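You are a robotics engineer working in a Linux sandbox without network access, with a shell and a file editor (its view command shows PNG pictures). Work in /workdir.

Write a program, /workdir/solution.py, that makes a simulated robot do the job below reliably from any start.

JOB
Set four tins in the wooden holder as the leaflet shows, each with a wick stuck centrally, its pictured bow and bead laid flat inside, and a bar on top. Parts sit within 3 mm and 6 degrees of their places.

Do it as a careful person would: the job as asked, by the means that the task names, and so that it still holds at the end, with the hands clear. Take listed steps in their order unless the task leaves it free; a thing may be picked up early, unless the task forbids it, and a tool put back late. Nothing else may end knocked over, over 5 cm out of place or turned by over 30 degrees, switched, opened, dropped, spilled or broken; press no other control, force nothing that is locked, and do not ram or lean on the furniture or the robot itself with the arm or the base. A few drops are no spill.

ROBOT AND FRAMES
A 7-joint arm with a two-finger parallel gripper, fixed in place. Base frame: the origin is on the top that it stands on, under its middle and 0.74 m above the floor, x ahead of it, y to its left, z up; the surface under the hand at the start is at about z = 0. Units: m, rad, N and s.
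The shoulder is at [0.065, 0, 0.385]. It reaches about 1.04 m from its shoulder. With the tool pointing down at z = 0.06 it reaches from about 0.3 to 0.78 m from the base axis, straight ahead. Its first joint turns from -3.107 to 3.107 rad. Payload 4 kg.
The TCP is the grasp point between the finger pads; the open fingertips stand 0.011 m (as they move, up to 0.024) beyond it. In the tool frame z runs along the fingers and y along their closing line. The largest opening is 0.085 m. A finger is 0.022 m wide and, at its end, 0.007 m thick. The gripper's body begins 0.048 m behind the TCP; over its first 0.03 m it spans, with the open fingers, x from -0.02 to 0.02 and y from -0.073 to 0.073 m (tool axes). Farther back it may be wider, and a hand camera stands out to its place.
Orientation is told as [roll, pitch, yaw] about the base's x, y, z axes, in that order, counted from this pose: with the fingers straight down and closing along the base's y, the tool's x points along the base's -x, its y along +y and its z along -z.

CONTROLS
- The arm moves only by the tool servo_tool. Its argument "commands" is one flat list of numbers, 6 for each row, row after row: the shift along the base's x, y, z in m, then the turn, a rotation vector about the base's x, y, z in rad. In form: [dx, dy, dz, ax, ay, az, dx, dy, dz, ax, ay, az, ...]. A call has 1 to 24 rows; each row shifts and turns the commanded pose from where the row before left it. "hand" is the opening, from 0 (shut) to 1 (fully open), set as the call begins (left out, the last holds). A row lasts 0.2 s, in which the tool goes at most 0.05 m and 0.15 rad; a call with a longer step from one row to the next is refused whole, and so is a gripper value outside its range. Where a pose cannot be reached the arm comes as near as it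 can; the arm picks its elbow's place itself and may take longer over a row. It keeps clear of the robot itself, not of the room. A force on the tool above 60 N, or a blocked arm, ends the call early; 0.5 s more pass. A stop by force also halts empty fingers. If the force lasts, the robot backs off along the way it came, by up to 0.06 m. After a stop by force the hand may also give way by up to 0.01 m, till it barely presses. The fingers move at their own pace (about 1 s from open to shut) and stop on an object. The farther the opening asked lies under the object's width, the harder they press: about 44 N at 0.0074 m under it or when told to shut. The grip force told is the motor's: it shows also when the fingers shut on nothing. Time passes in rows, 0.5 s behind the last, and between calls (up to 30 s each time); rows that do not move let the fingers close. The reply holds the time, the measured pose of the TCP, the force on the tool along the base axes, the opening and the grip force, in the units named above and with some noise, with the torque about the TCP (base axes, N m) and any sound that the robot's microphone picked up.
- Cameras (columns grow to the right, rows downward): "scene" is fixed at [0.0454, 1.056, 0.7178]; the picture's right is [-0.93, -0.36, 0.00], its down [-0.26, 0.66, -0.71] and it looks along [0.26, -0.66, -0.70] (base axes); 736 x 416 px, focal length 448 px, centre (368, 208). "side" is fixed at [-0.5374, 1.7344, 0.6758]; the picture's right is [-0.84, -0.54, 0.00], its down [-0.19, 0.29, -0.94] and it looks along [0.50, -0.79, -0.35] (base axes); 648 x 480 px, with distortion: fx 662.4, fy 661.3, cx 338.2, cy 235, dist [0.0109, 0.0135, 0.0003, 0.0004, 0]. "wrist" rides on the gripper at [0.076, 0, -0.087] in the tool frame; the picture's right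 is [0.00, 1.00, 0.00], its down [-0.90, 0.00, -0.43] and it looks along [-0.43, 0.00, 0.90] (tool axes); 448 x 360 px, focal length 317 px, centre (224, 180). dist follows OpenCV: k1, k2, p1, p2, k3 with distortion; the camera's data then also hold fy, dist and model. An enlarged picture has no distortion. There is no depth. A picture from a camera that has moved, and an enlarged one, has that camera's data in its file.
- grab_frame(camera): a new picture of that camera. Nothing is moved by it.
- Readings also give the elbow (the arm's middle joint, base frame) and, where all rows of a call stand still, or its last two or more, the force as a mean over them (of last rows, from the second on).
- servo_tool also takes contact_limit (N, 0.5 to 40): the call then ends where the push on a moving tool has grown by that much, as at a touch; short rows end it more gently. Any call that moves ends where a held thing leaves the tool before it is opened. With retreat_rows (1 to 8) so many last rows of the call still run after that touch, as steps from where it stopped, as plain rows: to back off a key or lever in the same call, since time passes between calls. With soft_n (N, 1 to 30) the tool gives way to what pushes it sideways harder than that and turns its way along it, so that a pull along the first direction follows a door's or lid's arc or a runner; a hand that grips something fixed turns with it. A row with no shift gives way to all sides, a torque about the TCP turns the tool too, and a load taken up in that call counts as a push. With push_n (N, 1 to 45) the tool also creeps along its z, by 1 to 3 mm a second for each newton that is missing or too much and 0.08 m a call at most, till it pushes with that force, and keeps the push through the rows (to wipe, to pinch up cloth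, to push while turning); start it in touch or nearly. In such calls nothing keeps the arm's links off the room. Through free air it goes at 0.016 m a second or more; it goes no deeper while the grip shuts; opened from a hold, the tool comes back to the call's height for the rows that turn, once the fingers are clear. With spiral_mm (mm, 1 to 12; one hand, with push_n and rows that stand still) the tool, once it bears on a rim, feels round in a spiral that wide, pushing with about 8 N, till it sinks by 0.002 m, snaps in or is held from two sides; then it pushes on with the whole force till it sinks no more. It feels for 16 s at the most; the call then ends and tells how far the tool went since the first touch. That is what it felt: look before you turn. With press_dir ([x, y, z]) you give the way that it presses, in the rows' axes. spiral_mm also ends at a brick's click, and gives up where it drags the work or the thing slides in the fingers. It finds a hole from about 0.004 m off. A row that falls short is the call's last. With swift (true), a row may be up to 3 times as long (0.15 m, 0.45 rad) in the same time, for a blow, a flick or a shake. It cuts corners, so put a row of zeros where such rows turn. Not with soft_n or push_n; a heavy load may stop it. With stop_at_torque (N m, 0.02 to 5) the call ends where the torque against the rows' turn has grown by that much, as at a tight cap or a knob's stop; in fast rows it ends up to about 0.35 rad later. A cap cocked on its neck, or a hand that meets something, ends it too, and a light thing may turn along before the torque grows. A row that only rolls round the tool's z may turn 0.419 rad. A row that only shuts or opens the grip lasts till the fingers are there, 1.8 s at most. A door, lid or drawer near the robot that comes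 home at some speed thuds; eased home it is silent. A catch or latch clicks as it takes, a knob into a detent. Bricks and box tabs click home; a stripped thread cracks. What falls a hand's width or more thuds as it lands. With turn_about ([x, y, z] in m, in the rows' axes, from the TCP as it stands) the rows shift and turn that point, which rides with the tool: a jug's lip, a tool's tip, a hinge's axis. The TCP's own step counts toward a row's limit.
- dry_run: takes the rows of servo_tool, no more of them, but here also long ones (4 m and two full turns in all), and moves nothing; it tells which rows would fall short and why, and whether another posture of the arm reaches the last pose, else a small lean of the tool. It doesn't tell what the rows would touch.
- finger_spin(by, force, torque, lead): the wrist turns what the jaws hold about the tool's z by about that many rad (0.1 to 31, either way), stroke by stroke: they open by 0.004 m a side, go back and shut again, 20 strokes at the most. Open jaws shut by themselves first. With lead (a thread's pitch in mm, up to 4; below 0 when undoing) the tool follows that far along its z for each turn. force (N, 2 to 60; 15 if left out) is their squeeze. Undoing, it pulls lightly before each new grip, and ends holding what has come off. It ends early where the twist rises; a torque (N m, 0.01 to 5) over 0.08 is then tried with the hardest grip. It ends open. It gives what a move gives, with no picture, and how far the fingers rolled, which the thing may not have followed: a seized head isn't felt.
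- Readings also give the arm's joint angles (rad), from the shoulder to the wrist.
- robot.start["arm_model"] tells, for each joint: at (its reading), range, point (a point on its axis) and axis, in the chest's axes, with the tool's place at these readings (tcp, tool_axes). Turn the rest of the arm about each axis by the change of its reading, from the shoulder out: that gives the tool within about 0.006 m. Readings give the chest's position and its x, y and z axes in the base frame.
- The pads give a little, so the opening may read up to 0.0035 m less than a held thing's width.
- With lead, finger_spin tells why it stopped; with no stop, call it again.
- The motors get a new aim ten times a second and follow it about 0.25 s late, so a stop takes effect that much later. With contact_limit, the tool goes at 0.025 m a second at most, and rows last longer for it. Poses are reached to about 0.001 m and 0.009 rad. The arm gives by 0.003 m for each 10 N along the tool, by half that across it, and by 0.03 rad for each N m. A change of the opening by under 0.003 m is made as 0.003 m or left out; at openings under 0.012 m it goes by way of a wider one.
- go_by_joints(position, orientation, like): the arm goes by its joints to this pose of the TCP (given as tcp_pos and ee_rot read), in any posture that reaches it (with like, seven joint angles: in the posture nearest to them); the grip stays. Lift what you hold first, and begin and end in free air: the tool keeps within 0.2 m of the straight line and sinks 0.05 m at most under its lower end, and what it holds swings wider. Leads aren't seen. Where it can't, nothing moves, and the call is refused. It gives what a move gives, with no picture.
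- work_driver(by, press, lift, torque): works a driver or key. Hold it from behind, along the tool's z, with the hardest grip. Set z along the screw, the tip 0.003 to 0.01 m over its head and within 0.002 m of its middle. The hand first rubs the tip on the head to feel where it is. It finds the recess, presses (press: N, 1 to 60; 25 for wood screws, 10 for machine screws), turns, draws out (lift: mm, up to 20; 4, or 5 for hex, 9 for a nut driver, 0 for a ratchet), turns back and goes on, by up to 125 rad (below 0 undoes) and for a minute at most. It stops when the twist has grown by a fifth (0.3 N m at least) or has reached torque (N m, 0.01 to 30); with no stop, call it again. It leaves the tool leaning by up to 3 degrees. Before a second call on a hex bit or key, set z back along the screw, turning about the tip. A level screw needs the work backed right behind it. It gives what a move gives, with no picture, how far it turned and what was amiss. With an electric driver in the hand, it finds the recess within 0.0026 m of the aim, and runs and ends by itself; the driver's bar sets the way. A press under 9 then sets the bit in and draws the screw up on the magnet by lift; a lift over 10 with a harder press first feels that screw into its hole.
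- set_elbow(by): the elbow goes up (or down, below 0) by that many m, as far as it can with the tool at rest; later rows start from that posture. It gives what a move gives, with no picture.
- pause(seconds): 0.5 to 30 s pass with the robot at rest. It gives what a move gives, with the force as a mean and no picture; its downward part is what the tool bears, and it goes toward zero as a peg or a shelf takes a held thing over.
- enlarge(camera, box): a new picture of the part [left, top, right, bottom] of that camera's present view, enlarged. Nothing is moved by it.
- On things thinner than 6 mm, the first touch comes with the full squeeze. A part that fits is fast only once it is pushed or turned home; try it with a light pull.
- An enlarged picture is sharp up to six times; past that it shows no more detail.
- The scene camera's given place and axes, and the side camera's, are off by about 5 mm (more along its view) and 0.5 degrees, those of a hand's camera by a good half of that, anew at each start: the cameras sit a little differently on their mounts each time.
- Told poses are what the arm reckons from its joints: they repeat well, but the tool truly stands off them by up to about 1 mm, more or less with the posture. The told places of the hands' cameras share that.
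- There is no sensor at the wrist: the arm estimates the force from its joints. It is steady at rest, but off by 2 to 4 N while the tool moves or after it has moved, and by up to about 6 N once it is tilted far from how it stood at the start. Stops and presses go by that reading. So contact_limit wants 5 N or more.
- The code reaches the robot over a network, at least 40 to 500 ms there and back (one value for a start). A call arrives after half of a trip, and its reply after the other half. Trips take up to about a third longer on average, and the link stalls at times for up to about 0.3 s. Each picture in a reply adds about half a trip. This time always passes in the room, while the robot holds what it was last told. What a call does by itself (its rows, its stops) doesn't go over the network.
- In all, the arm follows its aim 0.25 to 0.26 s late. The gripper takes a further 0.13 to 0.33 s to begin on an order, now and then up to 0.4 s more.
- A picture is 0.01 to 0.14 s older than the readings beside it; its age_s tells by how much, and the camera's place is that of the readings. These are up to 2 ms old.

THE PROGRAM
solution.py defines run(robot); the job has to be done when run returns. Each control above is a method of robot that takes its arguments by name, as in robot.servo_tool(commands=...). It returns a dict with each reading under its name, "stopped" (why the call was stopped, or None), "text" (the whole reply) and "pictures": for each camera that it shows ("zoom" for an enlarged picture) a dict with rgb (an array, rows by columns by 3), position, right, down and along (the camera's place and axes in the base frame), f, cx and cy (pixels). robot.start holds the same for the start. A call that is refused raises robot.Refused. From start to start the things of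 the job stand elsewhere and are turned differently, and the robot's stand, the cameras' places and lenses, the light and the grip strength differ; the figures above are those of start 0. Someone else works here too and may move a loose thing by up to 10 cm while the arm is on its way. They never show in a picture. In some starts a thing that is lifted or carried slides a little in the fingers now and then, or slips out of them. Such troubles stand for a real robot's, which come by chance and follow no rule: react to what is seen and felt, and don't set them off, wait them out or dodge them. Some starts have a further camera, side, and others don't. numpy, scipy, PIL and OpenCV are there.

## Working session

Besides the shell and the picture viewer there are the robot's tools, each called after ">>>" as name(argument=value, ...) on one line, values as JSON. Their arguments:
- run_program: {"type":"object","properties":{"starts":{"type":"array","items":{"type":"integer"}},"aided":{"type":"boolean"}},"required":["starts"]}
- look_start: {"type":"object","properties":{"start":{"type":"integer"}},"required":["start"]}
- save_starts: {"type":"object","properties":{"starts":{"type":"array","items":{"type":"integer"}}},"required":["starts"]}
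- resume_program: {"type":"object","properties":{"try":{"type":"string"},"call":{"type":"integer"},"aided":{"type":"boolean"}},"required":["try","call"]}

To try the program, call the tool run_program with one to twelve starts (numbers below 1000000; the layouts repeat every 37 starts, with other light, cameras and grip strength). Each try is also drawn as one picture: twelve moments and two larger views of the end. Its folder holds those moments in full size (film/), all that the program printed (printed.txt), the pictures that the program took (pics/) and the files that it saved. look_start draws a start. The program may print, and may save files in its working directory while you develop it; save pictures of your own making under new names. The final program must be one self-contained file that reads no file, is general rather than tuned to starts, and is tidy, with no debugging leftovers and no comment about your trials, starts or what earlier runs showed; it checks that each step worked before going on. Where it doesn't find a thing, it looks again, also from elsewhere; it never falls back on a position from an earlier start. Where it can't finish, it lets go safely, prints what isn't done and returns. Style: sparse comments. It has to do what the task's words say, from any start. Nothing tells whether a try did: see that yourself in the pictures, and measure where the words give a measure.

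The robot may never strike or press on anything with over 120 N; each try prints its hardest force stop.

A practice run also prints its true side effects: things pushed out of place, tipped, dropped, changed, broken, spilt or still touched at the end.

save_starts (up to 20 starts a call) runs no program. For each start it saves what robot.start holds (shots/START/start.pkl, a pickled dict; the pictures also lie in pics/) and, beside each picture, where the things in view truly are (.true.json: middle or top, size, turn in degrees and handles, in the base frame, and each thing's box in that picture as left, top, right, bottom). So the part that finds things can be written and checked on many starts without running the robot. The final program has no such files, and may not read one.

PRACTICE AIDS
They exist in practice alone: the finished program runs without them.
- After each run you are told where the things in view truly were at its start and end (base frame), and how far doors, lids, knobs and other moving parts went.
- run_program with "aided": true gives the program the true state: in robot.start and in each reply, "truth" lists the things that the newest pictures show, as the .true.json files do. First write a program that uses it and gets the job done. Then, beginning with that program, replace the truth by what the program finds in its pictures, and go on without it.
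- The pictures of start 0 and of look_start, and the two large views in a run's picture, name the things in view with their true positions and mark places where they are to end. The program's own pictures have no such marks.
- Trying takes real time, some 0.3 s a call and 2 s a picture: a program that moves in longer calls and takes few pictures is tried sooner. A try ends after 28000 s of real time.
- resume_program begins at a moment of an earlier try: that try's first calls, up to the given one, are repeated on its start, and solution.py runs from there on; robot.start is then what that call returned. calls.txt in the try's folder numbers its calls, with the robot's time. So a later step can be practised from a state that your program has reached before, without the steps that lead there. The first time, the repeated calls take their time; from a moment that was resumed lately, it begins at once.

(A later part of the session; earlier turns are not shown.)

```bash
cd /workdir && cat src/c_view.py src/d_find.py
```

```text
# ---------------------------------------------------------------- pictures

class View:
    """A picture with its camera; for the hand's camera also the opening of the fingers."""

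    def __init__(self, picture, gap=None):
        self.rgb = np.asarray(picture["rgb"], np.float32)
        self.told = np.array(picture["position"], float), np.array([picture[k] for k in ("right", "down", "along")], float)
        self.position, self.axes = self.told
        self.f, self.centre = picture["f"], np.array([picture["cx"], picture["cy"]]) - 0.5
        self.gap = gap
        self.free = np.ones(self.rgb.shape[:2], np.float32)

    def mounted(self, error):
        """Allows for the camera sitting off its told place, and masks the fingers and the robot's stand."""
        position, axes = self.told[0] - error[6] * UP, self.told[1]
        self.position, self.axes = position + error[:3] @ axes, turn(error[3:6]).T @ axes
        tool = Pose(position - axes.T @ CAMERA_AXES @ CAMERA_AT, axes.T @ CAMERA_AXES)
        self.free[:] = 1
        for low, high in finger_boxes(self.gap):
            self.hide(tool.out(corners(low, high)))
        stand = corners(*STAND)
        if ((stand - self.position) @ self.axes[2]).min() > 0.02:
            self.hide(stand)
        return self

    def hide(self, points):
        self.free[self.outline(points)] = 0

    def project(self, points):
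        d = (np.asarray(points) - self.position) @ self.axes.T
        return self.centre + self.f * d[..., :2] / np.maximum(d[..., 2:], 1e-3)

    def ray_to(self, pixel, z):
        ray = np.append((np.asarray(pixel) - self.centre) / self.f, 1.0) @ self.axes
        return self.position + ray * (z - self.position[2]) / ray[2]

    def scale(self, point):
        """Pixels to the metre at a point."""
        return self.f / max((point - self.position) @ self.axes[2], 1e-3)

    def outline(self, points):
        hull = cv2.convexHull(np.clip(self.project(points) * 8, -2e5, 2e5).astype(np.int32))
        return cv2.fillConvexPoly(np.zeros(self.free.shape, np.uint8), hull, 1, shift=3) > 0

    def sample(self, points, image=None):
        image = self.rgb if image is None else image
        pixels = np.clip(self.project(points), -9, 9e3).astype(np.float32)
        flat = pixels.reshape(-1, pixels.shape[-2], 2)
        values = cv2.remap(np.asarray(image, np.float32), flat, None, cv2.INTER_LINEAR)
        return values.reshape(pixels.shape[:-1] + image.shape[2:])

    def sees(self, points):
        return self.sample(points, self.free) > 0.99

    def warp(self, grid, z, image):
        """The image laid on a level grid at the height z."""
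        first, across, down = grid.place(0, 0, z), grid.place(1, 0, z), grid.place(0, 1, z)
        lens = np.array([[self.f, 0, self.centre[0]], [0, self.f, self.centre[1]], [0, 0, 1]])
        matrix = lens @ self.axes @ np.column_stack([across - first, down - first, first - self.position])
        return cv2.warpPerspective(np.asarray(image, np.float32), matrix, grid.shape[::-1],
                                   flags=cv2.INTER_LINEAR | cv2.WARP_INVERSE_MAP)

    @cached_property
    def tone(self):
        """Brightness and two colour ratios, as logarithms: shade and exposure change only the first."""
        r, g, b = np.moveaxis(np.log(cv2.GaussianBlur(self.rgb, (0, 0), 0.7) + 10), -1, 0)
        return np.dstack([(r + g + b) / 3, r - g, b - g])


def stitch(tiles):
    """One picture from two rows of two, with their exposures evened out."""
    def join(a, b):
        gain = np.median((a[:, -1].sum(-1) + 10) / (b[:, 0].sum(-1) + 10))
        return np.hstack([a / np.sqrt(gain), b * np.sqrt(gain)])

    upper, lower = (join(*(np.float32(tile["rgb"]) for tile in row)).swapaxes(0, 1) for row in tiles)
    return dict(tiles[0][0], rgb=np.ascontiguousarray(join(upper, lower).swapaxes(0, 1)))


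def mosaic(views, grid, z, measure):
    """The mean of measure(view) over the views that see each cell, and their number."""
    total, count = 0.0, 0.0
    for view in views:
        seen = view.warp(grid, z, view.free) > 0.99
        values = view.warp(grid, z, measure(view))
        total, count = total + values * (seen if values.ndim == 2 else seen[..., None]), count + seen
    return np.float32(total / np.maximum(count if total.ndim == 2 else count[..., None], 1)), count


def ramp(x, low, high):
    return np.clip((x - low) / (high - low), 0, 1)


def warmth(rgb):
    return (rgb[..., 0] - rgb[..., 2]) / (rgb.sum(-1) + 30)


def holder_pattern(local):
    wood = np.all((local > HOLDER_LOW) & (local < HOLDER_HIGH), -1)
    for label in LABELS:
        wood &= ~np.all(abs(local - label) < LABEL_HALF, -1)
    return wood.astype(np.float32)


def find_holder(view, about, half, step, yaws):
    """The best match of the wooden block with its four labels, and how good it is."""
    grid = Grid(Frame(about), half + 0.125, step)
    points = grid.points(HOLDER_TOP)
    image = warmth(view.sample(points))
    seen = view.sees(points)
    image = np.where(seen, image, np.median(image[seen]) if seen.any() else 0).astype(np.float32)
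    patch = Grid(Frame(np.zeros(3)), 0.125, step)
    best = (0.0, None)
    for yaw in yaws:
        pattern = cv2.GaussianBlur(holder_pattern(Frame(np.zeros(3), yaw).into(patch.points(0))), (0, 0), 0.7)
        _, score, _, (col, row) = cv2.minMaxLoc(cv2.matchTemplate(image, pattern, cv2.TM_CCOEFF_NORMED))
        if score > best[0]:
            best = (score, Frame(grid.place(col + patch.mid, row + patch.mid), yaw))
    return best[1], best[0]


def peak(scores):
    """The place of the highest score, between the cells, as (column, row), and that score."""
    _, top, _, (col, row) = cv2.minMaxLoc(scores)
    place = np.array([col, row], float)
    if 0 < col < scores.shape[1] - 1 and 0 < row < scores.shape[0] - 1:
        for k, (a, b) in enumerate((scores[row, [col - 1, col + 1]], scores[[row - 1, row + 1], col])):
            place[k] += 0.5 * (b - a) / max(2 * top - a - b, 1e-9)
    return place, top


def label_ink(local):
    """Masks of the bead's disc and of the bow's symbol on a label."""
    disc = np.linalg.norm(local - (DISCS - LABELS)[0], axis=-1) < 0.0058
    across, along = np.moveaxis(abs(local - (SYMBOLS - LABELS)[0]), -1, 0)
    return disc, (along < 0.0113) & (across < np.maximum(0.0016, 0.52 * along))


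def find_label(view, holder, k):
    """The pixel at the middle of a label, or None."""
    grid = Grid(Frame(holder.out(LABELS[k]), holder.yaw), 0.036, 0.0003)
    points = grid.points(HOLDER_TOP)
    paper = np.all(abs(grid.local) < LABEL_HALF, -1)
    if not view.sees(points)[np.all(abs(grid.local) < LABEL_HALF + 0.005, -1)].all():
        return None
    rgb = view.sample(points)
    white = np.percentile(rgb[paper], 85, axis=0)
    image = np.clip(((rgb / white).min(-1) - 0.6) / 0.35, 0, 1).astype(np.float32)
    disc, symbol = label_ink(grid.local)
    half = np.round((LABEL_HALF + 0.002) / grid.step).astype(int)
    pattern = cv2.GaussianBlur((paper & ~disc & ~symbol).astype(np.float32), (0, 0), 1.5)
    pattern = pattern[grid.mid - half[1]:grid.mid + half[1] + 1, grid.mid - half[0]:grid.mid + half[0] + 1]
    place, score = peak(cv2.matchTemplate(image, pattern, cv2.TM_CCOEFF_NORMED))
    return view.project(grid.place(*(place + half), HOLDER_TOP)) if score > 0.65 else None


def calibrate(views, holder):
    """From the labels: the hand camera's mounting error with the bench's height, and the holder's frame."""
    sights = [(view, k, find_label(view, holder, k)) for view in views for k in range(4)]
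    sights = [sight for sight in sights if sight[2] is not None]
    if len(sights) < 14:
        raise Trouble("the holder's labels were not seen often enough")

    def misses(x):
        labels = Frame(x[6:9], x[9]).out(LABELS, HOLDER_TOP + x[8])
        camera_turn, out = turn(x[3:6]), []
        for view, k, pixel in sights:
            position, axes = view.told
            d = ((labels[k] - position) @ axes.T - x[:3]) @ camera_turn
            out.append((view.centre + view.f * d[:2] / d[2] - pixel) * d[2] / view.f / 0.0004)
        return np.concatenate(out + [x[:3] / 0.006, x[3:6] / 0.01, x[8:9] / 0.002])

    fit = least_squares(misses, np.r_[np.zeros(6), holder.origin[:2], 0.0, holder.yaw], loss="soft_l1", x_scale=0.001)
    spread = 0.0004 * np.median(abs(fit.fun[:-7]))
    if spread > 0.001:
        raise Trouble("the hand's camera could not be calibrated")
    return np.append(fit.x[:6], fit.x[8]), Frame(at_height(fit.x[6:8], 0.0), fit.x[9])


# ---------------------------------------------------------------- finding the parts

@dataclass(eq=False)
class Part:
    kind: str
    foot: np.ndarray  # the middle of its underside
    yaw: float = 0.0  # along a bar; from a bow's tails to its knot
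    axis: np.ndarray = field(default_factory=UP.copy)  # from a wick's tab to its tip
    tone: np.ndarray = None
    score: float = 0.0
    placed: bool = False
    flat: bool = True  # whether a bead's hole is known to be upright

    @property
    def frame(self):
        return Frame(self.foot, self.yaw)

    @property
    def middle(self):
        return self.foot + self.axis * {"tin": TIN_H, "wick": WICK_H, "bar": BAR_H, "bow": BOW_H, "bead": 2 * BEAD_MID}[self.kind] / 2

    @property
    def lying(self):
        return self.axis[2] < 0.7


class Palette:
    """The tones of the bench, the wood, the labels' paper and their inks, in this light."""

    def __init__(self, views, holder):
        grid = Grid(holder, 0.28, 0.001)
        tones, count = mosaic(views, grid, HOLDER_TOP, lambda view: view.tone)

        def middle(mask):
            return np.median(tones[mask & (count > 0)], axis=0)

        self.bench = middle(abs(grid.local).max(-1) > 0.11)
        self.wood = middle(holder_pattern(grid.local) > 0)
        inks = [[ndimage.binary_erosion(mask) for mask in label_ink(grid.local - label)] for label in LABELS]
        self.inks = {"bead": [middle(disc) for disc, _ in inks], "bow": [middle(symbol) for _, symbol in inks]}
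        paper = tones[np.any([np.all(abs(grid.local - label) < LABEL_HALF, -1) for label in LABELS], 0)]
        self.paper = np.median(paper[paper[:, 0] > np.percentile(paper[:, 0], 70)], axis=0)

    @staticmethod
    def off(view, tone):
        return np.hypot(view.tone[..., 1] - tone[1], view.tone[..., 2] - tone[2])

    def bare(self, view):
        return ramp(self.off(view, self.bench), 0.1, 0.06)

    def wooden(self, view):
        return ramp(self.off(view, self.wood), 0.24, 0.14)

    def grey(self, view):
        return ramp(self.off(view, self.paper), 0.2, 0.15) * (1 - self.bare(view))

    def creamy(self, view):
        return ramp(self.off(view, self.paper + [0, -0.01, -0.1]), 0.3, 0.15)

    def gaudy(self, view):
        plain = np.minimum.reduce([self.off(view, tone) for tone in (self.bench, self.wood, self.paper)])
        dark = np.median(view.tone[::4, ::4, 0]) - view.tone[..., 0]
        return np.maximum(ramp(plain, 0.17, 0.3), ramp(dark, 0.5, 0.8))


def mean_under(image, mask):
    kernel = np.float32(mask)
    return cv2.filter2D(image, -1, kernel / kernel.sum(), borderType=cv2.BORDER_REPLICATE)


def summits(scores, least, spacing):
    """(row, column) of the local maxima above `least`, the best first."""
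    rows, cols = np.nonzero((scores > least) & (scores == ndimage.maximum_filter(scores, 5)))
    found = []
    for k in np.argsort(-scores[rows, cols])[:3000]:
        if all(np.hypot(rows[k] - r, cols[k] - c) > spacing for r, c in found):
            found.append((rows[k], cols[k]))
    return found


def best_turn(step, half, yaws, score):
    """For each cell the best of score(local) over the yaws, and that yaw."""
    patch = Grid(Frame(np.zeros(3)), half, step).points(0)
    best, angle = None, 0.0
    for yaw in yaws:
        scores = score(Frame(np.zeros(3), yaw).into(patch))
        best = scores if best is None else np.maximum(best, scores)
        angle = np.where(scores >= best, yaw, angle)
    return best, angle


def inside(local, half):
    return np.all(abs(local) <= half, -1)


def spot_tins(views, area, palette):
    grid = Grid(*area, 0.002)
    grey, count = mosaic(views, grid, 0.022, palette.grey)
    grey[count == 0] = 1
    radius = np.linalg.norm(Grid(grid.frame, 0.04, grid.step).local, axis=-1)
    scores = mean_under(grey, radius < 0.025) - mean_under(grey, (radius > 0.032) & (radius < 0.038))
    return [Part("tin", grid.place(col, row), score=scores[row, col]) for row, col in summits(scores, 0.5, 20)]


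def spot_bars(views, area, palette, holder):
    grid = Grid(*area, 0.0015)
    wood, _ = mosaic(views, grid, 0.009, palette.wooden)
    local = holder.into(grid.points(0))
    wood[np.all((local > HOLDER_LOW - 0.001) & (local < HOLDER_HIGH + 0.001), -1)] = 0
    scores, yaws = best_turn(grid.step, 0.047, np.radians(np.arange(0, 180, 5)), lambda local: (
        mean_under(wood, inside(local, BAR_HALF))
        - mean_under(wood, inside(local, BAR_HALF + 0.007) & ~inside(local, BAR_HALF + 0.002))))
    return [Part("bar", grid.place(col, row), grid.frame.yaw + yaws[row, col], score=scores[row, col])
            for row, col in summits(scores, 0.5, 12)]


def spot_trinkets(views, area, palette, holder):
    """Bows and beads, told apart by their shape."""
    grid = Grid(*area, 0.0008)
    gaudy, _ = mosaic(views, grid, 0.009, palette.gaudy)
    tones, _ = mosaic(views, grid, 0.009, lambda view: view.tone)
    blobs, _ = ndimage.label(cv2.morphologyEx(np.uint8(gaudy > 0.5), cv2.MORPH_OPEN, np.ones((3, 3))))
    found = []
    for k, box in enumerate(ndimage.find_objects(blobs), 1):
        mask = ndimage.binary_fill_holes(blobs[box] == k)
        if not 110e-6 < mask.sum() * grid.step ** 2 < 340e-6:
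            continue
        cells = np.argwhere(mask)[:, ::-1] + [box[1].start, box[0].start]
        sizes, ways = np.linalg.eigh(np.cov(cells.T * grid.step))
        short, long = np.sqrt(sizes)
        foot = grid.place(*cells.mean(0))
        if any(inside(holder.into(foot) - label, LABEL_HALF) for label in LABELS) or short < 0.0023 or long > 0.008:
            continue
        tone = np.median(tones[box][ndimage.binary_erosion(mask)], axis=0)
        found.append(Part("bow" if long > 1.3 * short else "bead", foot, grid.frame.yaw + heading(ways[:, 0]), tone=tone))
    return found


def ridge(middle, left, right):
    """How much the middle stands out from both its sides, from 0 to 1."""
    weights = np.float32([1, 4, 4])
    strength = np.maximum(((middle - left) * (middle - right)) @ weights, 0)
    return strength / (strength + 0.06 ** 2)


def spot_standing_wicks(views, area, palette):
    """An upright line runs toward the point below the camera in every picture."""
    grid = Grid(*area, 0.001)
    total, count = 0.0, 0.0
    for view in views:
        pixels = np.float32(np.indices(view.free.shape)[::-1]).transpose(1, 2, 0)
        away = pixels - view.project(at_height(view.position, 0.0))
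< truncated lines 333-423 >
...ew), a list of (points, tangents, mark), to the pictures.

    Gives x and, for each item of the list, the share of it that the pictures bear out.
    """
    x = start = np.array(start, float)
    if not views:
        return x, [0.0, 0.0]
    for reach in reaches:
        traces = [[trace(view, *curve, reach) for curve in model(x, view)] for view in views]
        weights = np.nan_to_num(np.concatenate([t[2] for row in traces for t in row]))

        def misses(y):
            return np.concatenate([((view.project(curve[0]) - t[0]) * t[1]).sum(1)
                                   for view, row in zip(views, traces) for curve, t in zip(model(y, view), row)])

        miss = misses(x)
        slopes = np.column_stack([(misses(x + 0.01 * d) - miss) * 100 for d in np.diag(spread)])
        step = np.zeros(len(x))
        for _ in range(8):
            trust = weights / (1 + ((miss + slopes @ step) / max(0.0003, reach / 3)) ** 2) ** 2 / 0.0008 ** 2
            step = -np.linalg.solve((slopes.T * trust) @ slopes + np.eye(len(x)),
                                    (slopes.T * trust) @ miss + (x - start) / spread)
        x = x + step * spread
    shares = []
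    for curves in zip(*[[trace(view, *curve, 0.0008)[2] for curve in model(x, view)] for view in views]):
        weights = np.concatenate(curves)
        shares.append(np.nansum(weights) / max(np.isfinite(weights).sum(), 0.4 * len(curves[0])))
    return x, shares


def showing(views, point):
    """The views that show a place, the steepest first."""
    views = [view for view in views if view.sees(point + ring(0.006, 0, 4)).all()]
    return sorted(views, key=lambda view: apart(view.position, point))


def tipped(axis, by):
    """The axis tipped by two small angles."""
    axis = axis + np.asarray(by) @ square_to(axis)
    return axis / np.linalg.norm(axis)


def stem_line(foot, axis, spots):
    return foot + np.outer(spots, axis), np.tile(axis, (len(spots), 1)), LINE


def fit_wick(views, wick, reaches=(0.003, 0.0015, 0.001), lift=0.003, sway=0.03, held=False):
    """The wick as the pictures show it, scored by its tab and, unless the fingers hide that, its stem."""
    def model(x, view):
        axis = tipped(wick.axis, x[3:])
        tab = (*loop(tab_ring(x[:3], axis, 32)), EDGE)
        return [tab] if held else [tab, stem_line(x[:3], axis, np.linspace(0.01, WICK_H - 0.003, 16))]

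    x, shares = fit_outline(views, model, [*wick.foot, 0, 0], np.array([0.005, 0.005, lift, sway, sway]), reaches)
    axis = tipped(wick.axis, x[3:])
    return replace(wick, foot=x[:3], axis=axis, yaw=heading(axis) if wick.lying else wick.yaw, score=np.prod(shares))


def fit_tip(view, wick):
    """An upright wick by its tip, from above: parts beside it may hide its tab."""
    tip, along = loop(ring(STEM_R, WICK_H - 0.0004, 16))
    fits = [fit_outline([view], lambda x, view: [(at_height(x, wick.foot[2]) + tip, along, HUE)], wick.foot[:2] + by[:2],
                        np.array([0.002, 0.002]), (0.0012, 0.0008, 0.0005)) for by in [np.zeros(3), *ring(0.0015, 0, 6)]]
    x, shares = max(fits, key=lambda fit: fit[1][0] - 30 * apart(fit[0], wick.foot))
    return replace(wick, foot=at_height(x, wick.foot[2]), score=ramp(shares[0], 0.4, 1))


def fit_lying_wick(views, wick):
    """Fits the stem, then looks along its line for the tab and the tip."""
    x, shares = fit_outline(views, lambda x, view: [stem_line(x[:3], tipped(wick.axis, x[3:]), np.linspace(-0.016, 0.016, 14))],
                            [*wick.middle, 0, 0], np.array([0.005, 0.005, 0.003, 0.1, 0.1]), (0.004, 0.002, 0.001))
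    middle, axis = x[:3], tipped(wick.axis, x[3:])
    if shares[0] < 0.6 or not 0 < middle[2] < 0.025:
        return replace(wick, score=0.0)
    spots = np.arange(-55, 56) * 0.001
    across = np.cross(axis, UP)

    def borne_out(points, tangents, mark):
        points = (middle + points + spots[:, None, None] * axis).reshape(-1, 3)
        weights = np.array([trace(view, points, np.tile(tangents, (len(spots), 1)), mark, 0.0008)[2] for view in views])
        weights = weights.reshape(len(views), len(spots), -1)
        return np.nansum(weights, (0, 2)) / np.maximum(np.isfinite(weights).sum((0, 2)), 1)

    stem = borne_out(np.zeros((1, 3)), axis[None], LINE)
    tab = borne_out(*loop(tab_ring(np.zeros(3), axis, 16)), EDGE)
    beside = borne_out(np.outer([-0.013, -0.011, 0.011, 0.013], across), np.tile(across, (4, 1)), EDGE)
    options = []
    for way in (1, -1):
        for k in range(11, 44):
            line_from_tab, at = stem[::way][k:], k if way > 0 else -1 - k
            score = (line_from_tab[10:51].mean() * tab[at] * (1 - 0.6 * beside[at])
                     * (1 - 0.8 * line_from_tab[57:65].mean()) * (1 - 0.8 * stem[::way][k - 11:k - 4].mean()))
            options.append((score, spots[at], way))
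    score, spot, way = max(options)
    found = fit_wick(views, replace(wick, foot=middle + spot * axis, axis=way * axis), (0.0015, 0.001), 0.002, 0.05)
    return replace(found, score=score)


def fit_rim(views, tin, reaches=(0.005, 0.0025, 0.001)):
    rim, along = loop(ring(TIN_R, TIN_H - 0.0005, 60))
    x, shares = fit_outline(views, lambda x, view: [(at_height(x, tin.foot[2]) + rim, along, HUE)],
                            tin.foot[:2], np.array([0.01, 0.01]), reaches)
    return replace(tin, foot=at_height(x, tin.foot[2]), score=shares[0])


def fit_tin(views, tin):
    """Finds a tin by its rim. The rim's gleam pulls that fit aside, so the edge of the floor refines it."""
    tin = fit_rim(views, tin)
    edge, along = loop(ring(FLOOR_R, TIN_FLOOR, 72))

    def shown(view):
        eye = view.position - tin.foot - edge
        return np.linalg.norm((edge + eye * (TIN_H - TIN_FLOOR) / eye[:, 2:])[:, :2], axis=1) < TIN_R - 0.0028

    x, _ = fit_outline([view for view in views if view.scale(tin.foot) > 2500 and shown(view).sum() > 20],
                       lambda x, view: [(at_height(x, tin.foot[2]) + edge[shown(view)], along[shown(view)], EDGE)],
                       tin.foot[:2], np.array([0.0012, 0.0012]), (0.0016, 0.0012, 0.0008))
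    return replace(tin, foot=at_height(x, tin.foot[2]))


def fit_bar(views, bar, reaches=(0.0035, 0.002, 0.001)):
    """Fits the edges of a bar's top and its hole."""
    def model(x, view):
        frame, top = Frame(x, x[2]), bar.foot[2] + BAR_H - 0.0008
        sides = frame.out(list(itertools.product(np.linspace(-0.034, 0.034, 16), (-BAR_HALF[1], BAR_HALF[1]))), top)
        ends = frame.out(list(itertools.product((-BAR_HALF[0], BAR_HALF[0]), (-0.004, 0, 0.004))), top)
        return [(sides, np.tile(unit(x[2]), (len(sides), 1)), EDGE), (*loop(frame.out([0, 0], top) + ring(0.0032, 0, 20)), EDGE),
                (ends, np.tile(unit(x[2] + np.pi / 2), (len(ends), 1)), EDGE)]

    x, shares = fit_outline(views, model, [*bar.foot[:2], bar.yaw], np.array([0.01, 0.01, 0.2]), reaches)
    return replace(bar, foot=at_height(x, bar.foot[2]), yaw=x[2], score=min(shares[:2]))


# Ellipsoids: middle (x, y, z), half-lengths, and turn about z. A bow's x runs from its tails to its knot.
BOW_LOBES = np.array([[0.0012, 0, 0.004, 0.0029, 0.0024, 0.004, 0]] + [
    [x, side * y, z, a, b, c, side * twist] for side in (1, -1) for x, y, z, a, b, c, twist in (
        (0.0, 0.0064, 0.0037, 0.003, 0.0049, 0.0036, 0.23),
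        (0.003, 0.0061, 0.0037, 0.0031, 0.0052, 0.0036, -0.42),
        (-0.0036, 0.0037, 0.0024, 0.0016, 0.0038, 0.0018, 0.85))])
BEAD_LOBES = np.array([[0, 0, BEAD_MID, BEAD_R - 0.0002, BEAD_R - 0.0002, BEAD_R - 0.0003, 0]])


def cover(lobes, place, eye, rays):
    """How far each ray lies inside the shape, from 0 to 1."""
    frame, depth = Frame(place, place[3]), -np.ones(len(rays))
    for lobe in lobes:
        squash = turn(-UP * (frame.yaw + lobe[6])) / lobe[3:6, None]
        start, ways = squash @ (eye - frame.out(lobe[:2], place[2] + lobe[2])), rays @ squash.T
        miss = np.sqrt(np.maximum(start @ start - (ways @ start) ** 2 / (ways ** 2).sum(1), 0))
        depth = np.maximum(depth, (1 - miss) * lobe[3:6].mean())
    return 0.5 + 0.5 * np.tanh(depth / 0.0004)


def contour(lobes, part, view, hidden):
    """Points and tangents, from the part's foot, of its outline as a view shows it."""
    place, points, tangents = np.append(part.foot, part.yaw), [], []
    for k, lobe in enumerate(lobes):
        stretch, middle = turn(UP * (part.yaw + lobe[6])) * lobe[3:6], part.frame.out(lobe[:2], part.foot[2] + lobe[2])
        eye = np.linalg.solve(stretch, view.position - middle)
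        rim, along = loop(middle + circle(eye / np.linalg.norm(eye), 1.0, 24 if len(lobes) > 1 else 60) @ stretch.T)
        shown = cover(np.delete(lobes, k, 0), place, view.position, rim - view.position) < 0.1
        shown &= view.sample(rim, hidden) < 0.01
        points.append(rim[shown] - part.foot)
        tangents.append(along[shown])
    return np.vstack(points), np.vstack(tangents)


def coloured_like(part, tone, seen, palette):
    """How well each tone matches a bow's or a bead's, from 0 to 1; a black one stands out only by being dark."""
    vivid = np.linalg.norm((part.tone - palette.paper)[1:])
    alike = ramp(np.linalg.norm((tone - part.tone)[..., 1:], axis=-1) / max(vivid, 0.5), 0.55, 0.35)
    if vivid < 0.3:
        darkest, usual = np.percentile(tone[seen][:, 0], [3, 70])
        alike = alike * ramp((tone[..., 0] - darkest) / max(usual - darkest, 0.5), 0.55, 0.35) * (darkest < usual - 0.5)
    return np.maximum(alike, ndimage.binary_fill_holes(alike > 0.5) & (alike <= 0.5))


def spot_in_tin(view, tin, part, palette):
    """The part, moved to the largest patch of its colour in a tin."""
    grid = Grid(Frame(tin.foot), 0.024, 0.0005)
    points, within = grid.points(part.middle[2]), np.linalg.norm(grid.local, axis=-1) < FLOOR_R
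    alike = coloured_like(part, view.sample(points, view.tone), within, palette) * within * view.sees(points)
    blobs, count = ndimage.label(ndimage.binary_opening(alike > 0.5, np.ones((5, 5))))
    if not count:
        return part
    cells = np.argwhere(blobs == 1 + np.bincount(blobs.ravel())[1:].argmax())[:, ::-1]
    return replace(part, foot=grid.place(*cells.mean(0), part.foot[2]), yaw=heading(np.linalg.eigh(np.cov(cells.T))[1][:, 0]))


def fit_trinket(views, part, palette, wicks=()):
    """Fits a bow or a bead, by its colour and, in close-ups, its outline; wicks may stand before it."""
    lobes, sights, hidden = BOW_LOBES if part.kind == "bow" else BEAD_LOBES, [], {}
    points = Grid(Frame(part.foot), 0.018, 0.0005).points(part.middle[2])
    for view in views:
        hidden[view] = np.zeros(view.free.shape, bool)
        for wick in wicks:
            if apart(wick.foot, view.position) < apart(part.foot, view.position) or wick.lying:
                hidden[view] |= view.outline(np.vstack([wick.foot + s * wick.axis + ring(0.002, 0, 8) for s in (0.004, WICK_H)]))
        tone, seen = view.sample(points, view.tone), view.sees(points) & (view.sample(points, hidden[view]) < 0.01)
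        if seen.sum() < 300:
            continue
        sights.append((view.position, (points - view.position)[seen], coloured_like(part, tone, seen, palette)[seen]))
    if not any(alike.any() for *_, alike in sights):
        return replace(part, score=0.0)
    coloured = np.concatenate([alike for *_, alike in sights])

    def shape(x):
        return np.concatenate([cover(lobes, np.array([x[0], x[1], part.foot[2], x[2]]), eye, rays) for eye, rays, _ in sights])

    def by_outline(start):
        curves = {view: contour(lobes, replace(part, foot=at_height(start, part.foot[2]), yaw=start[2]), view, hidden[view])
                  for view in views}

        def model(x, view):
            spin = turn((x[2] - start[2]) * UP).T
            return [(at_height(x, part.foot[2]) + curves[view][0] @ spin, curves[view][1] @ spin, EDGE)]

        x, shares = fit_outline([view for view in views if len(curves[view][0]) > 8], model, start,
                                np.array([0.003, 0.003, 0.15 if part.kind == "bow" else 1e-4]), (0.0015, 0.001, 0.0007))
        return shares[0] * (shape(x) @ coloured) / max(shape(x).sum(), 1), x

    starts = [np.array([*part.foot[:2], part.yaw + a]) for a in ((0, np.pi) if part.kind == "bow" else (0,))]
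    fits = [least_squares(lambda x: shape(x) - coloured, start, x_scale=[0.001, 0.001, 0.1], max_nfev=25) for start in starts]
    x = min(fits, key=lambda fit: fit.cost).x
    if views[0].scale(part.foot) > 4000:
        score, x = max(by_outline(starts[0]), by_outline(x), key=lambda fit: fit[0])
    else:
        score = np.minimum(shape(x), coloured).sum() / np.maximum(shape(x), coloured).sum()
    return replace(part, foot=at_height(x, part.foot[2]), yaw=wrap(x[2]) if part.kind == "bow" else part.yaw, score=score)


def sees_through(view, bead):
    """Whether the grey floor shows through a bead's hole; a gleam is grey as well, but brighter."""
    grid = Grid(Frame(bead.foot), 0.005, 0.00025)
    rgb, radius = view.sample(grid.points(bead.middle[2])) + 10, np.linalg.norm(grid.local, axis=-1)
    body, middle = np.median(rgb[radius > 0.002], axis=0), rgb[radius < 0.0008]
    strong, weak = body.argmax(), body.argmin()
    dull = np.log(middle[:, strong] / middle[:, weak]) < 0.35 * np.log(body[strong] / body[weak])
    return (dull & (middle[:, strong] < 1.6 * body[strong])).sum() >= 3



def fit_bore(sights):
    """The direction of a bead's hole, from (view, middle) pairs; straight down if it stands on its head.

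    The hole's wall shows through the glass as two straight edges, less so from the underside, whose mouth is sharp.
    """
    tilts = lattice((-1.6, -1.6, 0), (1.6, 1.6, 0), 0.04)
    spins = Rotation.from_rotvec(tilts[np.linalg.norm(tilts, axis=1) < np.pi / 2]).as_matrix()
    axes, wall, mouth = spins[:, None, :, 2], 0.0, 0.0
    rim, round_rim = (curve @ spins.transpose(0, 2, 1) for curve in loop(ring(BORE_R + 0.0001, BEAD_MID - 0.0002, 20)))
    for view, middle in sights:
        scale, sight = view.scale(middle), normal(middle - view.position)
        tone = cv2.GaussianBlur(view.tone, (0, 0), 0.00012 * scale)
        slopes = (np.gradient(tone, axis=1) + 1j * np.gradient(tone, axis=0)) * 0.001 * scale
        grain = (slopes ** 2).sum(-1) / ((abs(slopes) ** 2).sum(-1) + 0.05 ** 2)

        def edginess(points, tangents):
            along = tangents @ view.axes[:2].T @ [1, 1j]
            seen = view.sample(middle + points, np.dstack([grain.real, grain.imag])) @ [1, 1j]
            return -(seen * (along ** 2 / (abs(along) + 1e-9)).conj()).real.mean(1)

        for side in (BORE_R, -BORE_R):
            wall = wall + edginess(side * normal(np.cross(axes, sight)) + np.linspace(-0.0052, 0.0052, 27)[:, None] * axes, axes)
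        mouth = mouth + edginess(rim, normal(round_rim)) * (axes[:, 0] @ sight < -0.5)
    k = np.argmax(wall + mouth + 0.2 * (axes[:, 0, 2] > 0.998))
    return -UP if axes[k, 0, 2] > 0.98 and wall[k] < 0.3 * mouth[k] else axes[k, 0]
```

```bash
cd /workdir && sed -n 148,245p src/d_find.py
```

```text
    grid = Grid(*area, 0.001)
    total, count = 0.0, 0.0
    for view in views:
        pixels = np.float32(np.indices(view.free.shape)[::-1]).transpose(1, 2, 0)
        away = pixels - view.project(at_height(view.position, 0.0))
        side = away[..., ::-1] * [1, -1] / (np.linalg.norm(away, axis=-1, keepdims=True) + 1e-6)
        side = np.float32(side * 0.0025 * view.scale(view.ray_to(view.centre, 0.03)))
        sides = (cv2.remap(view.tone, np.float32(pixels + s * side), None, cv2.INTER_LINEAR,
                           borderMode=cv2.BORDER_REPLICATE) for s in (1, -1))
        lines = cv2.dilate(ridge(view.tone, *sides) * palette.creamy(view), np.ones((3, 3)))
        heights = np.linspace(0.017, 0.052, 6)
        seen = (view.warp(grid, heights[0], view.free) > 0.99) & (view.warp(grid, heights[-1], view.free) > 0.99)
        total = total + seen * np.mean([view.warp(grid, z, lines) for z in heights], axis=0) ** 2
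        count = count + seen
    scores = np.float32(total / (count + 0.5))
    return [Part("wick", grid.place(col, row), score=scores[row, col]) for row, col in summits(scores, 0.2, 5)]


def spot_lying_wicks(views, area, palette):
    """Thin, level lines of about a wick's length; either end may be the tab."""
    found = []
    for view in views:
        grid = Grid(Frame(view.ray_to(view.centre, 0.0)), 0.16, 0.0008)
        tone = view.warp(grid, 0.006, view.tone)
        gate = ndimage.binary_erosion(view.warp(grid, 0.006, view.free) > 0.99, iterations=5)
        gate = gate * view.warp(grid, 0.006, palette.creamy(view))
        patch = Grid(grid.frame, 0.04, grid.step).points(0)
        best, angle = np.zeros(grid.shape, np.float32), np.zeros(grid.shape)
        for yaw in np.radians(np.arange(0, 180, 6)):
            side = unit(yaw + np.pi / 2)[:2] * 0.0024 / grid.step
            lines = ridge(tone, *(cv2.warpAffine(tone, np.c_[np.eye(2), s * side], grid.shape) for s in (1, -1))) * gate
            along, across = np.moveaxis(Frame(grid.frame.origin, yaw).into(patch), -1, 0)
            scores = (mean_under(lines, (abs(across) < 0.0005) & (abs(along) < 0.021))
                      - 1.5 * mean_under(lines, (abs(across) < 0.0005) & (abs(abs(along) - 0.036) < 0.004)))
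            angle = np.where(scores > best, yaw, angle)
            best = np.maximum(best, scores)
        for row, col in summits(best, 0.4, 15):
            middle, axis = grid.place(col, row, 0.006), unit(angle[row, col])
            if abs(area[0].into(middle)).max() < area[1]:
                found.append(Part("wick", middle - axis * WICK_H / 2, axis=axis, score=best[row, col]))
    return found


def square_to(axis):
    """Two unit vectors at right angles to an axis."""
    first = np.cross(axis, UP if abs(axis[2]) < 0.7 else unit(0))
    return np.array([first, np.cross(axis, first)]) / np.linalg.norm(first)


def circle(axis, radius, n):
    return ring(radius, 0, n)[:, :2] @ square_to(axis)


def tab_ring(foot, axis, n):
    return foot + 0.0008 * axis + circle(axis, TAB_R, n)


def loop(points):
    """A closed curve as points and tangents."""
    return points, np.roll(points, -1, 0) - np.roll(points, 1, 0)


LINE, EDGE, HUE = None, (1, 6, 6), (0.05, 6, 6)


def trace(view, points, tangents, mark, reach):
    """Looks across an outline for a thin LINE, an EDGE or a change of HUE; gives pixels, normals and weights."""
    pixels = view.project(points)
    along = view.project(points + 1e-4 * tangents / np.linalg.norm(tangents, axis=1, keepdims=True)) - pixels
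    scale, step = view.scale(points.mean(0)), 0.0002
    length = np.linalg.norm(along, axis=1)
    normals = along[:, ::-1] * [1, -1] / (length[:, None] + 1e-9)
    pad, n = 13, int(round(reach / step))
    offsets = np.arange(-n - pad, n + pad + 1) * step
    probes = np.float32(np.clip(pixels[:, None] + normals[:, None] * (offsets * scale)[:, None], -9, 9e3))
    tone = cv2.remap(view.tone, probes, None, cv2.INTER_LINEAR)
    usable = cv2.remap(view.free, probes, None, cv2.INTER_LINEAR).min(1) > 0.99
    if mark is LINE:
        middle, side = ndimage.uniform_filter1d(tone, 9, axis=1), ndimage.uniform_filter1d(tone, 3, axis=1)
        strength = ((middle - np.roll(side, 11, 1)) * (middle - np.roll(side, -11, 1))) @ [1, 4, 4]
        usable &= length > 0.17e-4 * scale
    else:
        width = max(2, int(round(1 / scale / step)))
        strength = ((np.roll(tone, width, 1) - np.roll(tone, -width, 1)) ** 2 * mark).sum(-1)
    strength, offsets = np.sqrt(np.maximum(strength, 0))[:, pad - 1:1 - pad], offsets[pad - 1:1 - pad]
    tops = (strength[:, 1:-1] >= strength[:, :-2]) & (strength[:, 1:-1] >= strength[:, 2:])
    k = 1 + np.argmax(tops * strength[:, 1:-1] * (1 - 0.6 * (offsets[1:-1] / reach) ** 2), axis=1)
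    rows = np.arange(len(k))
    a, top, b = (strength[rows, k + d] for d in (-1, 0, 1))
    found = offsets[k] + step * np.clip(0.5 * (b - a) / np.maximum(2 * top - a - b, 1e-9), -1, 1)
    weights = tops[rows, k - 1] * ramp(top, 0.04, 0.14)
    return pixels + normals * (found * scale)[:, None], normals / scale, np.where(usable, weights, np.nan)


def fit_outline(views, model, start, spread, reaches):
    """Fits model(x, view), a list of (points, tangents, mark), to the pictures.

    Gives x and, for each item of the list, the share of it that the pictures bear out.
```

```bash
cd /workdir && cat src/e_world.py src/f_grips.py
```

```text
# ---------------------------------------------------------------- what stands on the bench

STAND = np.array([-0.083, -0.123, 0.058]), np.array([0.123, 0.223, 0.101])
POLE = np.array([-0.085, 0.145, 0.0]), np.array([-0.015, 0.215, 0.7])
TRAY_HALF, TRAY_FLOOR, TRAY_RIM = np.array([0.097, 0.054]), 0.004, 0.008
CARD_HALF, CARD_TOP = np.array([0.092, 0.0225]), 0.006
LEAFLET_WIDTH, LEAFLET_HEIGHT, LEAFLET_SLOPE = 0.42, 0.3, np.radians(62)


def find_slab(views, area, palette, half):
    """A pale-edged, flat rectangle of the given size, or None."""
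    grid = Grid(*area, 0.0025)
    edge, count = mosaic(views, grid, 0.007, palette.grey)
    taken, _ = mosaic(views, grid, 0.007, lambda view: 1 - palette.bare(view))
    taken[count == 0] = 0.5
    scores, yaws = best_turn(grid.step, 0.125, np.radians(np.arange(0, 180, 2)), lambda local: (
        mean_under(edge, inside(local, half) & ~inside(local, half - 0.004)) / 3
        + mean_under(taken, inside(local, half)) * 2 / 3
        - mean_under(taken, inside(local, half + 0.008) & ~inside(local, half + 0.001))))
    for row, col in summits(scores, 0.65, 20):
        return Frame(grid.place(col, row), grid.frame.yaw + yaws[row, col])
    return None


def find_leaflet(views, holder, palette):
    """The middle of the leaflet's foot, with x pointing behind it, or None."""
    grid = Grid(holder, 0.6, 0.004)
    bare, count = mosaic(views, grid, 0.002, palette.bare)
    grey, _ = mosaic(views, grid, 0.002, palette.grey)
    sheet = np.float32((count > 0) * grey * (1 - bare))

    def score(local):
        depth, along = local[..., 0], abs(local[..., 1]) - LEAFLET_WIDTH / 2
        return (mean_under(sheet, (abs(depth - 0.005) < 0.005) & (along < 0))
                + mean_under(bare, (abs(depth + 0.005) < 0.005) & (along < 0))
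                + mean_under(bare, (abs(depth - 0.005) < 0.005) & (abs(along - 0.02) < 0.02)) / 2) / 2.5

    scores, yaws = best_turn(grid.step, 0.26, np.radians(np.arange(0, 360, 1.5)), score)
    for row, col in summits(scores, 0.8, 30):
        return Frame(grid.place(col, row), holder.yaw + yaws[row, col])
    return None


def lies_on(frame, half, points):
    return inside(frame.into(points), half) if frame else np.zeros(np.shape(points)[:-1], bool)


def shell(low, high, step):
    points = lattice(low, high, step)
    return points[np.any(np.isclose(points, low) | np.isclose(points, high), axis=1)]


def body_points(part):
    if part.kind == "wick":
        return np.vstack([part.foot + np.outer(np.linspace(0, WICK_H, 15), part.axis), tab_ring(part.foot, part.axis, 12)])
    if part.kind == "tin":
        return part.foot + np.vstack([ring(TIN_R, TIN_H, 48), ring(0.026, TIN_H / 2), ring(TIN_FOOT_R, 0)])
    if part.kind == "bead":
        return part.foot + np.vstack([ring(BEAD_R, BEAD_MID, 10), ring(0.004, 2 * BEAD_MID - 0.001, 5)])
    half, top = (BAR_HALF, BAR_H) if part.kind == "bar" else (BOW_HALF, BOW_H)
    return part.frame.out(lattice(-half, half, 0.005), part.foot[2] + top)


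def hull_points(part):
    """Points round all that a part hides from above."""
    points = body_points(part)
    if part.kind == "wick":
        return points
    points = np.vstack([points, points - np.outer(points[:, 2] - part.foot[2], UP) * (part.kind != "bead")])
    return (points[:, None] + ring(0.001, 0, 4)).reshape(-1, 3)


def box_gap(local, boxes):
    """The least distance of points from the boxes; below 0 inside one."""
    least = 1.0
    for low, high in boxes:
        beyond = np.maximum(np.subtract(low, local), local - high)
        worst = beyond.max(1)
        k = worst < min(least, 0.04)
        if k.any():
            least = min(least, np.where(worst[k] < 0, worst[k], np.linalg.norm(np.maximum(beyond[k], 0), axis=1)).min())
    return min(least, 0.04)


class World:
    """The holder, the tray, the loose parts and whatever else is in the hand's way."""

    def __init__(self, views, holder):
        self.holder, self.area = holder, (holder, 0.45)
        self.palette = Palette(views, holder)
        self.leaflet = find_leaflet(views, holder, self.palette)
        self.parts = []
        self.map(views)

    def map(self, views):
        """Carves away all the space through which a camera has seen the bare top."""
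        self.tray, self.card = (find_slab(views, self.area, self.palette, half) for half in (TRAY_HALF, CARD_HALF))
        self.grid = grid = Grid(self.holder, 0.6, 0.004)
        points = grid.points(0)
        clear = {view: cv2.erode(np.maximum(self.palette.bare(view), self.palette.wooden(view)), np.ones((2, 2)))
                 for view in views}
        known = self.on_holder(points, 0.006) | lies_on(self.tray, TRAY_HALF + 0.006, points)
        known |= lies_on(self.card, CARD_HALF + 0.006, points)
        known |= np.all((points[..., :2] > STAND[0][:2] - 0.03) & (points[..., :2] < STAND[1][:2] + 0.03), -1)
        for tin in spot_tins(views, self.area, self.palette):
            if fit_rim(showing(views, tin.middle), tin).score > 0.4:
                known |= np.linalg.norm(points - tin.foot, axis=-1) < TIN_R + 0.012
        behind = np.zeros(grid.shape, bool)
        if self.leaflet:
            behind = inside(self.leaflet.into(points) - [0.15, 0], [0.152, LEAFLET_WIDTH / 2 + 0.004])

        share, count = mosaic(views, grid, 0.004, clear.get)
        solid = ndimage.binary_opening((share * count < 0.5) & ~known & ~behind, np.ones((5, 5)))
        self.heights = np.zeros(grid.shape)
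        blobs, _ = ndimage.label(solid)
        big = np.bincount(blobs.ravel())[blobs] * grid.step ** 2 > 0.005
        levels = np.arange(0.008, 0.275, 0.012)
        cloud = []
        for z in levels:
            self.heights[solid] = z
            share, count = mosaic(views, grid, z, clear.get)
            above = solid & (share * count < 0.5) & (big | (z < 0.04))
            skin = solid & ~ndimage.binary_erosion(above, iterations=2, border_value=1)
            cloud.append(points[::2, ::2][skin[::2, ::2]] + z * UP)
            solid = above
        self.heights[behind] = 0.3
        cloud += [shell(*STAND, 0.012), shell(*POLE, 0.02)]
        if self.leaflet:
            face = lattice((0, -LEAFLET_WIDTH / 2), (LEAFLET_HEIGHT, LEAFLET_WIDTH / 2), 0.008)
            cloud.append(self.leaflet.out(face * [np.cos(LEAFLET_SLOPE), 1]) + np.outer(face[:, 0] * np.sin(LEAFLET_SLOPE), UP))
        self.furniture = np.vstack(cloud)

        top = lattice(HOLDER_LOW, HOLDER_HIGH, 0.005)
        top = top[np.linalg.norm(top[:, None] - POCKETS, axis=2).min(1) > POCKET_R]
        low = [self.holder.out(top, HOLDER_TOP)]
        if self.card:
            low.append(self.card.out(lattice(-CARD_HALF, CARD_HALF, 0.005), CARD_TOP))
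        if self.tray:
            low.append(self.tray.out(shell(-TRAY_HALF + 0.001, TRAY_HALF - 0.001, 0.004), TRAY_RIM))
        self.fixtures = np.vstack(low)

    def on_holder(self, points, margin=0.0):
        local = self.holder.into(points)
        return np.all((local > HOLDER_LOW - margin) & (local < HOLDER_HIGH + margin), -1)

    def pocket(self, k):
        return self.holder.out(POCKETS[k], POCKET_FLOOR)

    def cell(self, point):
        col, row = np.clip(self.grid.cell(point).round().astype(int), 0, 2 * self.grid.mid)
        return row, col

    def cluttered(self, point):
        return self.heights[self.cell(point)] > 0

    def tin_at(self, point):
        return next((tin for tin in self.of("tin") if apart(tin.foot, point) < TIN_R - 0.004), None)

    def floor(self, point):
        """The height of what a small thing at this place rests on."""
        if self.tin_at(point):
            return self.tin_at(point).foot[2] + TIN_FLOOR
        if self.on_holder(point):
            return POCKET_FLOOR if min(apart(self.pocket(k), point) for k in range(4)) < POCKET_R else HOLDER_TOP
        if lies_on(self.tray, TRAY_HALF, point):
            return TRAY_FLOOR
        return CARD_TOP if lies_on(self.card, CARD_HALF, point) else 0.0

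    def of(self, kind, placed=None):
        return [part for part in self.parts if part.kind == kind and placed in (None, part.placed)]

    def obstacles(self, skip=(), berth=0.001):
        """A function that tells how near the hand, with its load, comes to anything."""
        small = np.vstack([self.fixtures] + [body_points(part) for part in self.parts if part not in skip])

        def clearance(pose, gap, load=()):
            boxes = finger_boxes(gap) + body_boxes(gap) + list(load)
            least = lowest(pose, body_boxes(gap))
            for points, size in ((self.furniture, 0.005), (small, berth)):
                near = points[(abs(points - pose.out([0, 0, -0.13])) < 0.25).all(1)]
                local = pose.into(near)
                local = local[(abs(local[:, :2]) < 0.14).all(1) & (local[:, 2] < 0.11)]
                if len(local):
                    least = min(least, box_gap(local, boxes) - size)
            return least

        return clearance


# ---------------------------------------------------------------- ways to take a part

KNOT_X = 0.0013


@dataclass
class Grip:
    pose: Pose
    wide: float  # the opening on the way in and out
    width: float  # the opening on the part
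    squeeze: float  # the opening asked
    cost: float
    direct: bool = False  # whether the part can go to its place in this grip
    rights: bool = False  # whether it serves to stand a lying wick up

    @property
    def hover(self):
        return self.pose.backed(0.065)


def pad_on(point, axes, gap, across=0.0, back=0.0):
    """The pose that brings a spot between the pads, `back` from their tips, to a point."""
    return Pose(point - axes @ np.array([across, 0, tip_reach(gap) - back]), axes)


def pitched(side, degrees):
    """Tool axes leaning about the closing line; above 0 the hand leans away from its camera."""
    return tool_axes(side, np.radians(degrees), side + np.pi)


def low_corner(degrees):
    return -PAD_HALF * np.clip(degrees / 25, -1, 1)


def tips_at(pose, gaps, z):
    return pose.moved((z - min(lowest(pose, finger_boxes(gap)) for gap in gaps)) * UP)


def carried(pose, part, foot, yaw):
    """The pose that keeps the hand's hold on a part when that is at another place."""
    spin = turn((yaw - part.yaw) * UP)
    return Pose(foot + spin @ (pose.p - part.foot), spin @ pose.axes)


def all_round(count=24):
    return np.arange(count) * 2 * np.pi / count


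def tin_grips(tin, world):
    for side, lean in itertools.product(all_round(), (0, 10, -10, 20, -20, 30, -30, 38, 45)):
        pose = pad_on(tin.foot + (TIN_H - 0.0005) * UP, pitched(side, lean), 0.057, back=0.0115)
        for wide in (0.072, 0.066):
            yield Grip(pose, wide, 0.0572, 0.054, abs(lean) / 30 + (wide < 0.07) * 0.5, direct=abs(lean) <= 30)


def wick_grips(wick, world):
    if not wick.lying:
        for side, lean in itertools.product(all_round(), (0, 10, -10, 20, -20, 30, -30)):
            pose = pad_on(wick.foot + 0.042 * wick.axis, pitched(side, lean), 0.0023, back=0.01)
            yield Grip(pose, 0.018, 0.0023, 0.0, abs(lean) / 30, direct=lean == 0 and wick.axis[2] > np.cos(0.06))
        return
    for flip in (0, 1):
        side, sign = wick.yaw + flip * np.pi, 2 * flip - 1
        if wick.foot[2] < TAB_R + 0.0015 and world.floor(wick.foot + WICK_H * wick.axis) == 0 and wick.axis[2] < -0.08:
            for lean in (44, 40):
                pose = pad_on(wick.foot + 0.034 * wick.axis, pitched(side, sign * lean), 0.0023, low_corner(sign * lean))
                yield Grip(tips_at(pose, [0.0023], 0.0), 0.016, 0.0023, 0.0, (44 - lean) / 10 - 1, rights=True)
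        for spot, lean, wide in itertools.product((0.02, 0.025, 0.03, 0.036, 0.044), (0, 15, -15, 30, -30), (0.014, 0.009)):
            point = wick.foot + spot * wick.axis
            pose = pad_on(point, pitched(side, lean), 0.0023, low_corner(lean))
            yield Grip(tips_at(pose, [0.0023], max(world.floor(point), point[2] - 0.003)), wide, 0.0023, 0.0,
                       1.5 + abs(lean) / 30 + abs(spot - 0.025) * 30 + (wide < 0.01) * 0.4)


def bow_grips(bow, world):
    """The pads take the tips of the loops with their very edge, so that they fit into the tin."""
    for flip, lean in itertools.product((0, 1), (0, 8, -8, 16, -16, 24, -24)):
        side = bow.yaw + flip * np.pi
        edge = (1 - 2 * flip) if lean == 0 else -np.sign(lean)
        outward = edge * (1 - 2 * flip)
        corner = bow.frame.out([KNOT_X + outward * (0.0007 if lean == 0 else 0.003), 0], bow.foot[2] + 0.002)
        yield Grip(pad_on(corner, pitched(side, lean), 0.0229, edge * PAD_HALF), 0.032, 0.0229, 0.019,
                   abs(lean) / 30, direct=lean == 0)


def bead_grips(bead, world):
    """The pads take the bead with a corner. In a tin they straddle the wick, and a slight lean keeps them above the bow."""
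    tin = world.tin_at(bead.foot)
    if tin:
        for aside, flip in itertools.product((0, 0.15, -0.15, 0.3, -0.3), (0, 1)):
            inward = heading(tin.foot - bead.foot) + aside
            corner = bead.foot + (BEAD_MID - 0.0015) * UP - 0.002 * unit(inward)
            pose = pad_on(corner, pitched(inward + flip * np.pi, 6.5 - 13 * flip), 0.0148, (2 * flip - 1) * PAD_HALF)
            yield Grip(pose, 0.0172, 0.0148, 0.011, 2 * abs(aside) + 0.3 * flip)
        return
    for side, (lean, edge) in itertools.product(all_round(), ((0, -1), (0, 1), (16, -1), (-16, 1), (26, -1), (-26, 1))):
        beyond, below = (0.003, 0.0025) if lean else (0.0025, 0.0015)
        corner = bead.foot + (BEAD_MID - below) * UP + edge * beyond * unit(side)
        yield Grip(pad_on(corner, pitched(side, lean), 0.0148, edge * PAD_HALF), 0.022, 0.0148, 0.011,
                   abs(lean) / 30 + 0.3 * (edge > 0), direct=not lean)


def bar_grips(bar, world):
    for flip, lean, roll in itertools.product((0, np.pi), (0, 10, -10, 20, -20, 30, -30, 38, 44), (0, 12, -12)):
        for side, shifts, wide, width in ((bar.yaw + flip, (0, 0.015, -0.015, 0.028, -0.028), 0.026, 0.014),
                                          (bar.yaw + flip + np.pi / 2, (0, 0.005, -0.005), FULL_GAP, 0.076)):
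            if roll and width > 0.02 or world.tin_at(bar.foot) and (lean or roll):
                continue
            axes = pitched(side, lean) @ turn([np.radians(roll), 0, 0])
            for shift in shifts:
                across = low_corner(lean) * (1 if width < 0.02 else 0.7)
                pose = pad_on(bar.foot + 0.004 * UP + shift * unit(side), axes, width, across)
                plain = not (lean or roll)
                yield Grip(tips_at(pose, (wide, width), bar.foot[2] + (0.004 if plain else 0.0015)), wide, width,
                           width - 0.003, abs(lean) / 30 + abs(roll) / 8 + abs(shift) * 20 + 0.5 * (width > 0.02),
                           direct=abs(lean) <= 10 and not roll and not shift and width < 0.02)


GRIPS = {"tin": tin_grips, "wick": wick_grips, "bow": bow_grips, "bead": bead_grips, "bar": bar_grips}


def strain(pose):
    """How near a pose takes the arm to its stops, or to rolling its forearm over."""
    _, below, beside = wrist_bend(pose)
    return (0.5 * (pose.twist / 2.75) ** 4 + 0.3 * ramp(np.hypot(*pose.wrist[:2]), 0.28, 0.25)
            + 0.8 * ramp(abs(beside) - 0.7 * max(below, 0), 0.03, 0.25))


def risk(room):
    return 1.5 * ramp(room, 0.007, 0.0) + (4 - 1000 * room if room < 0 else 0)
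```

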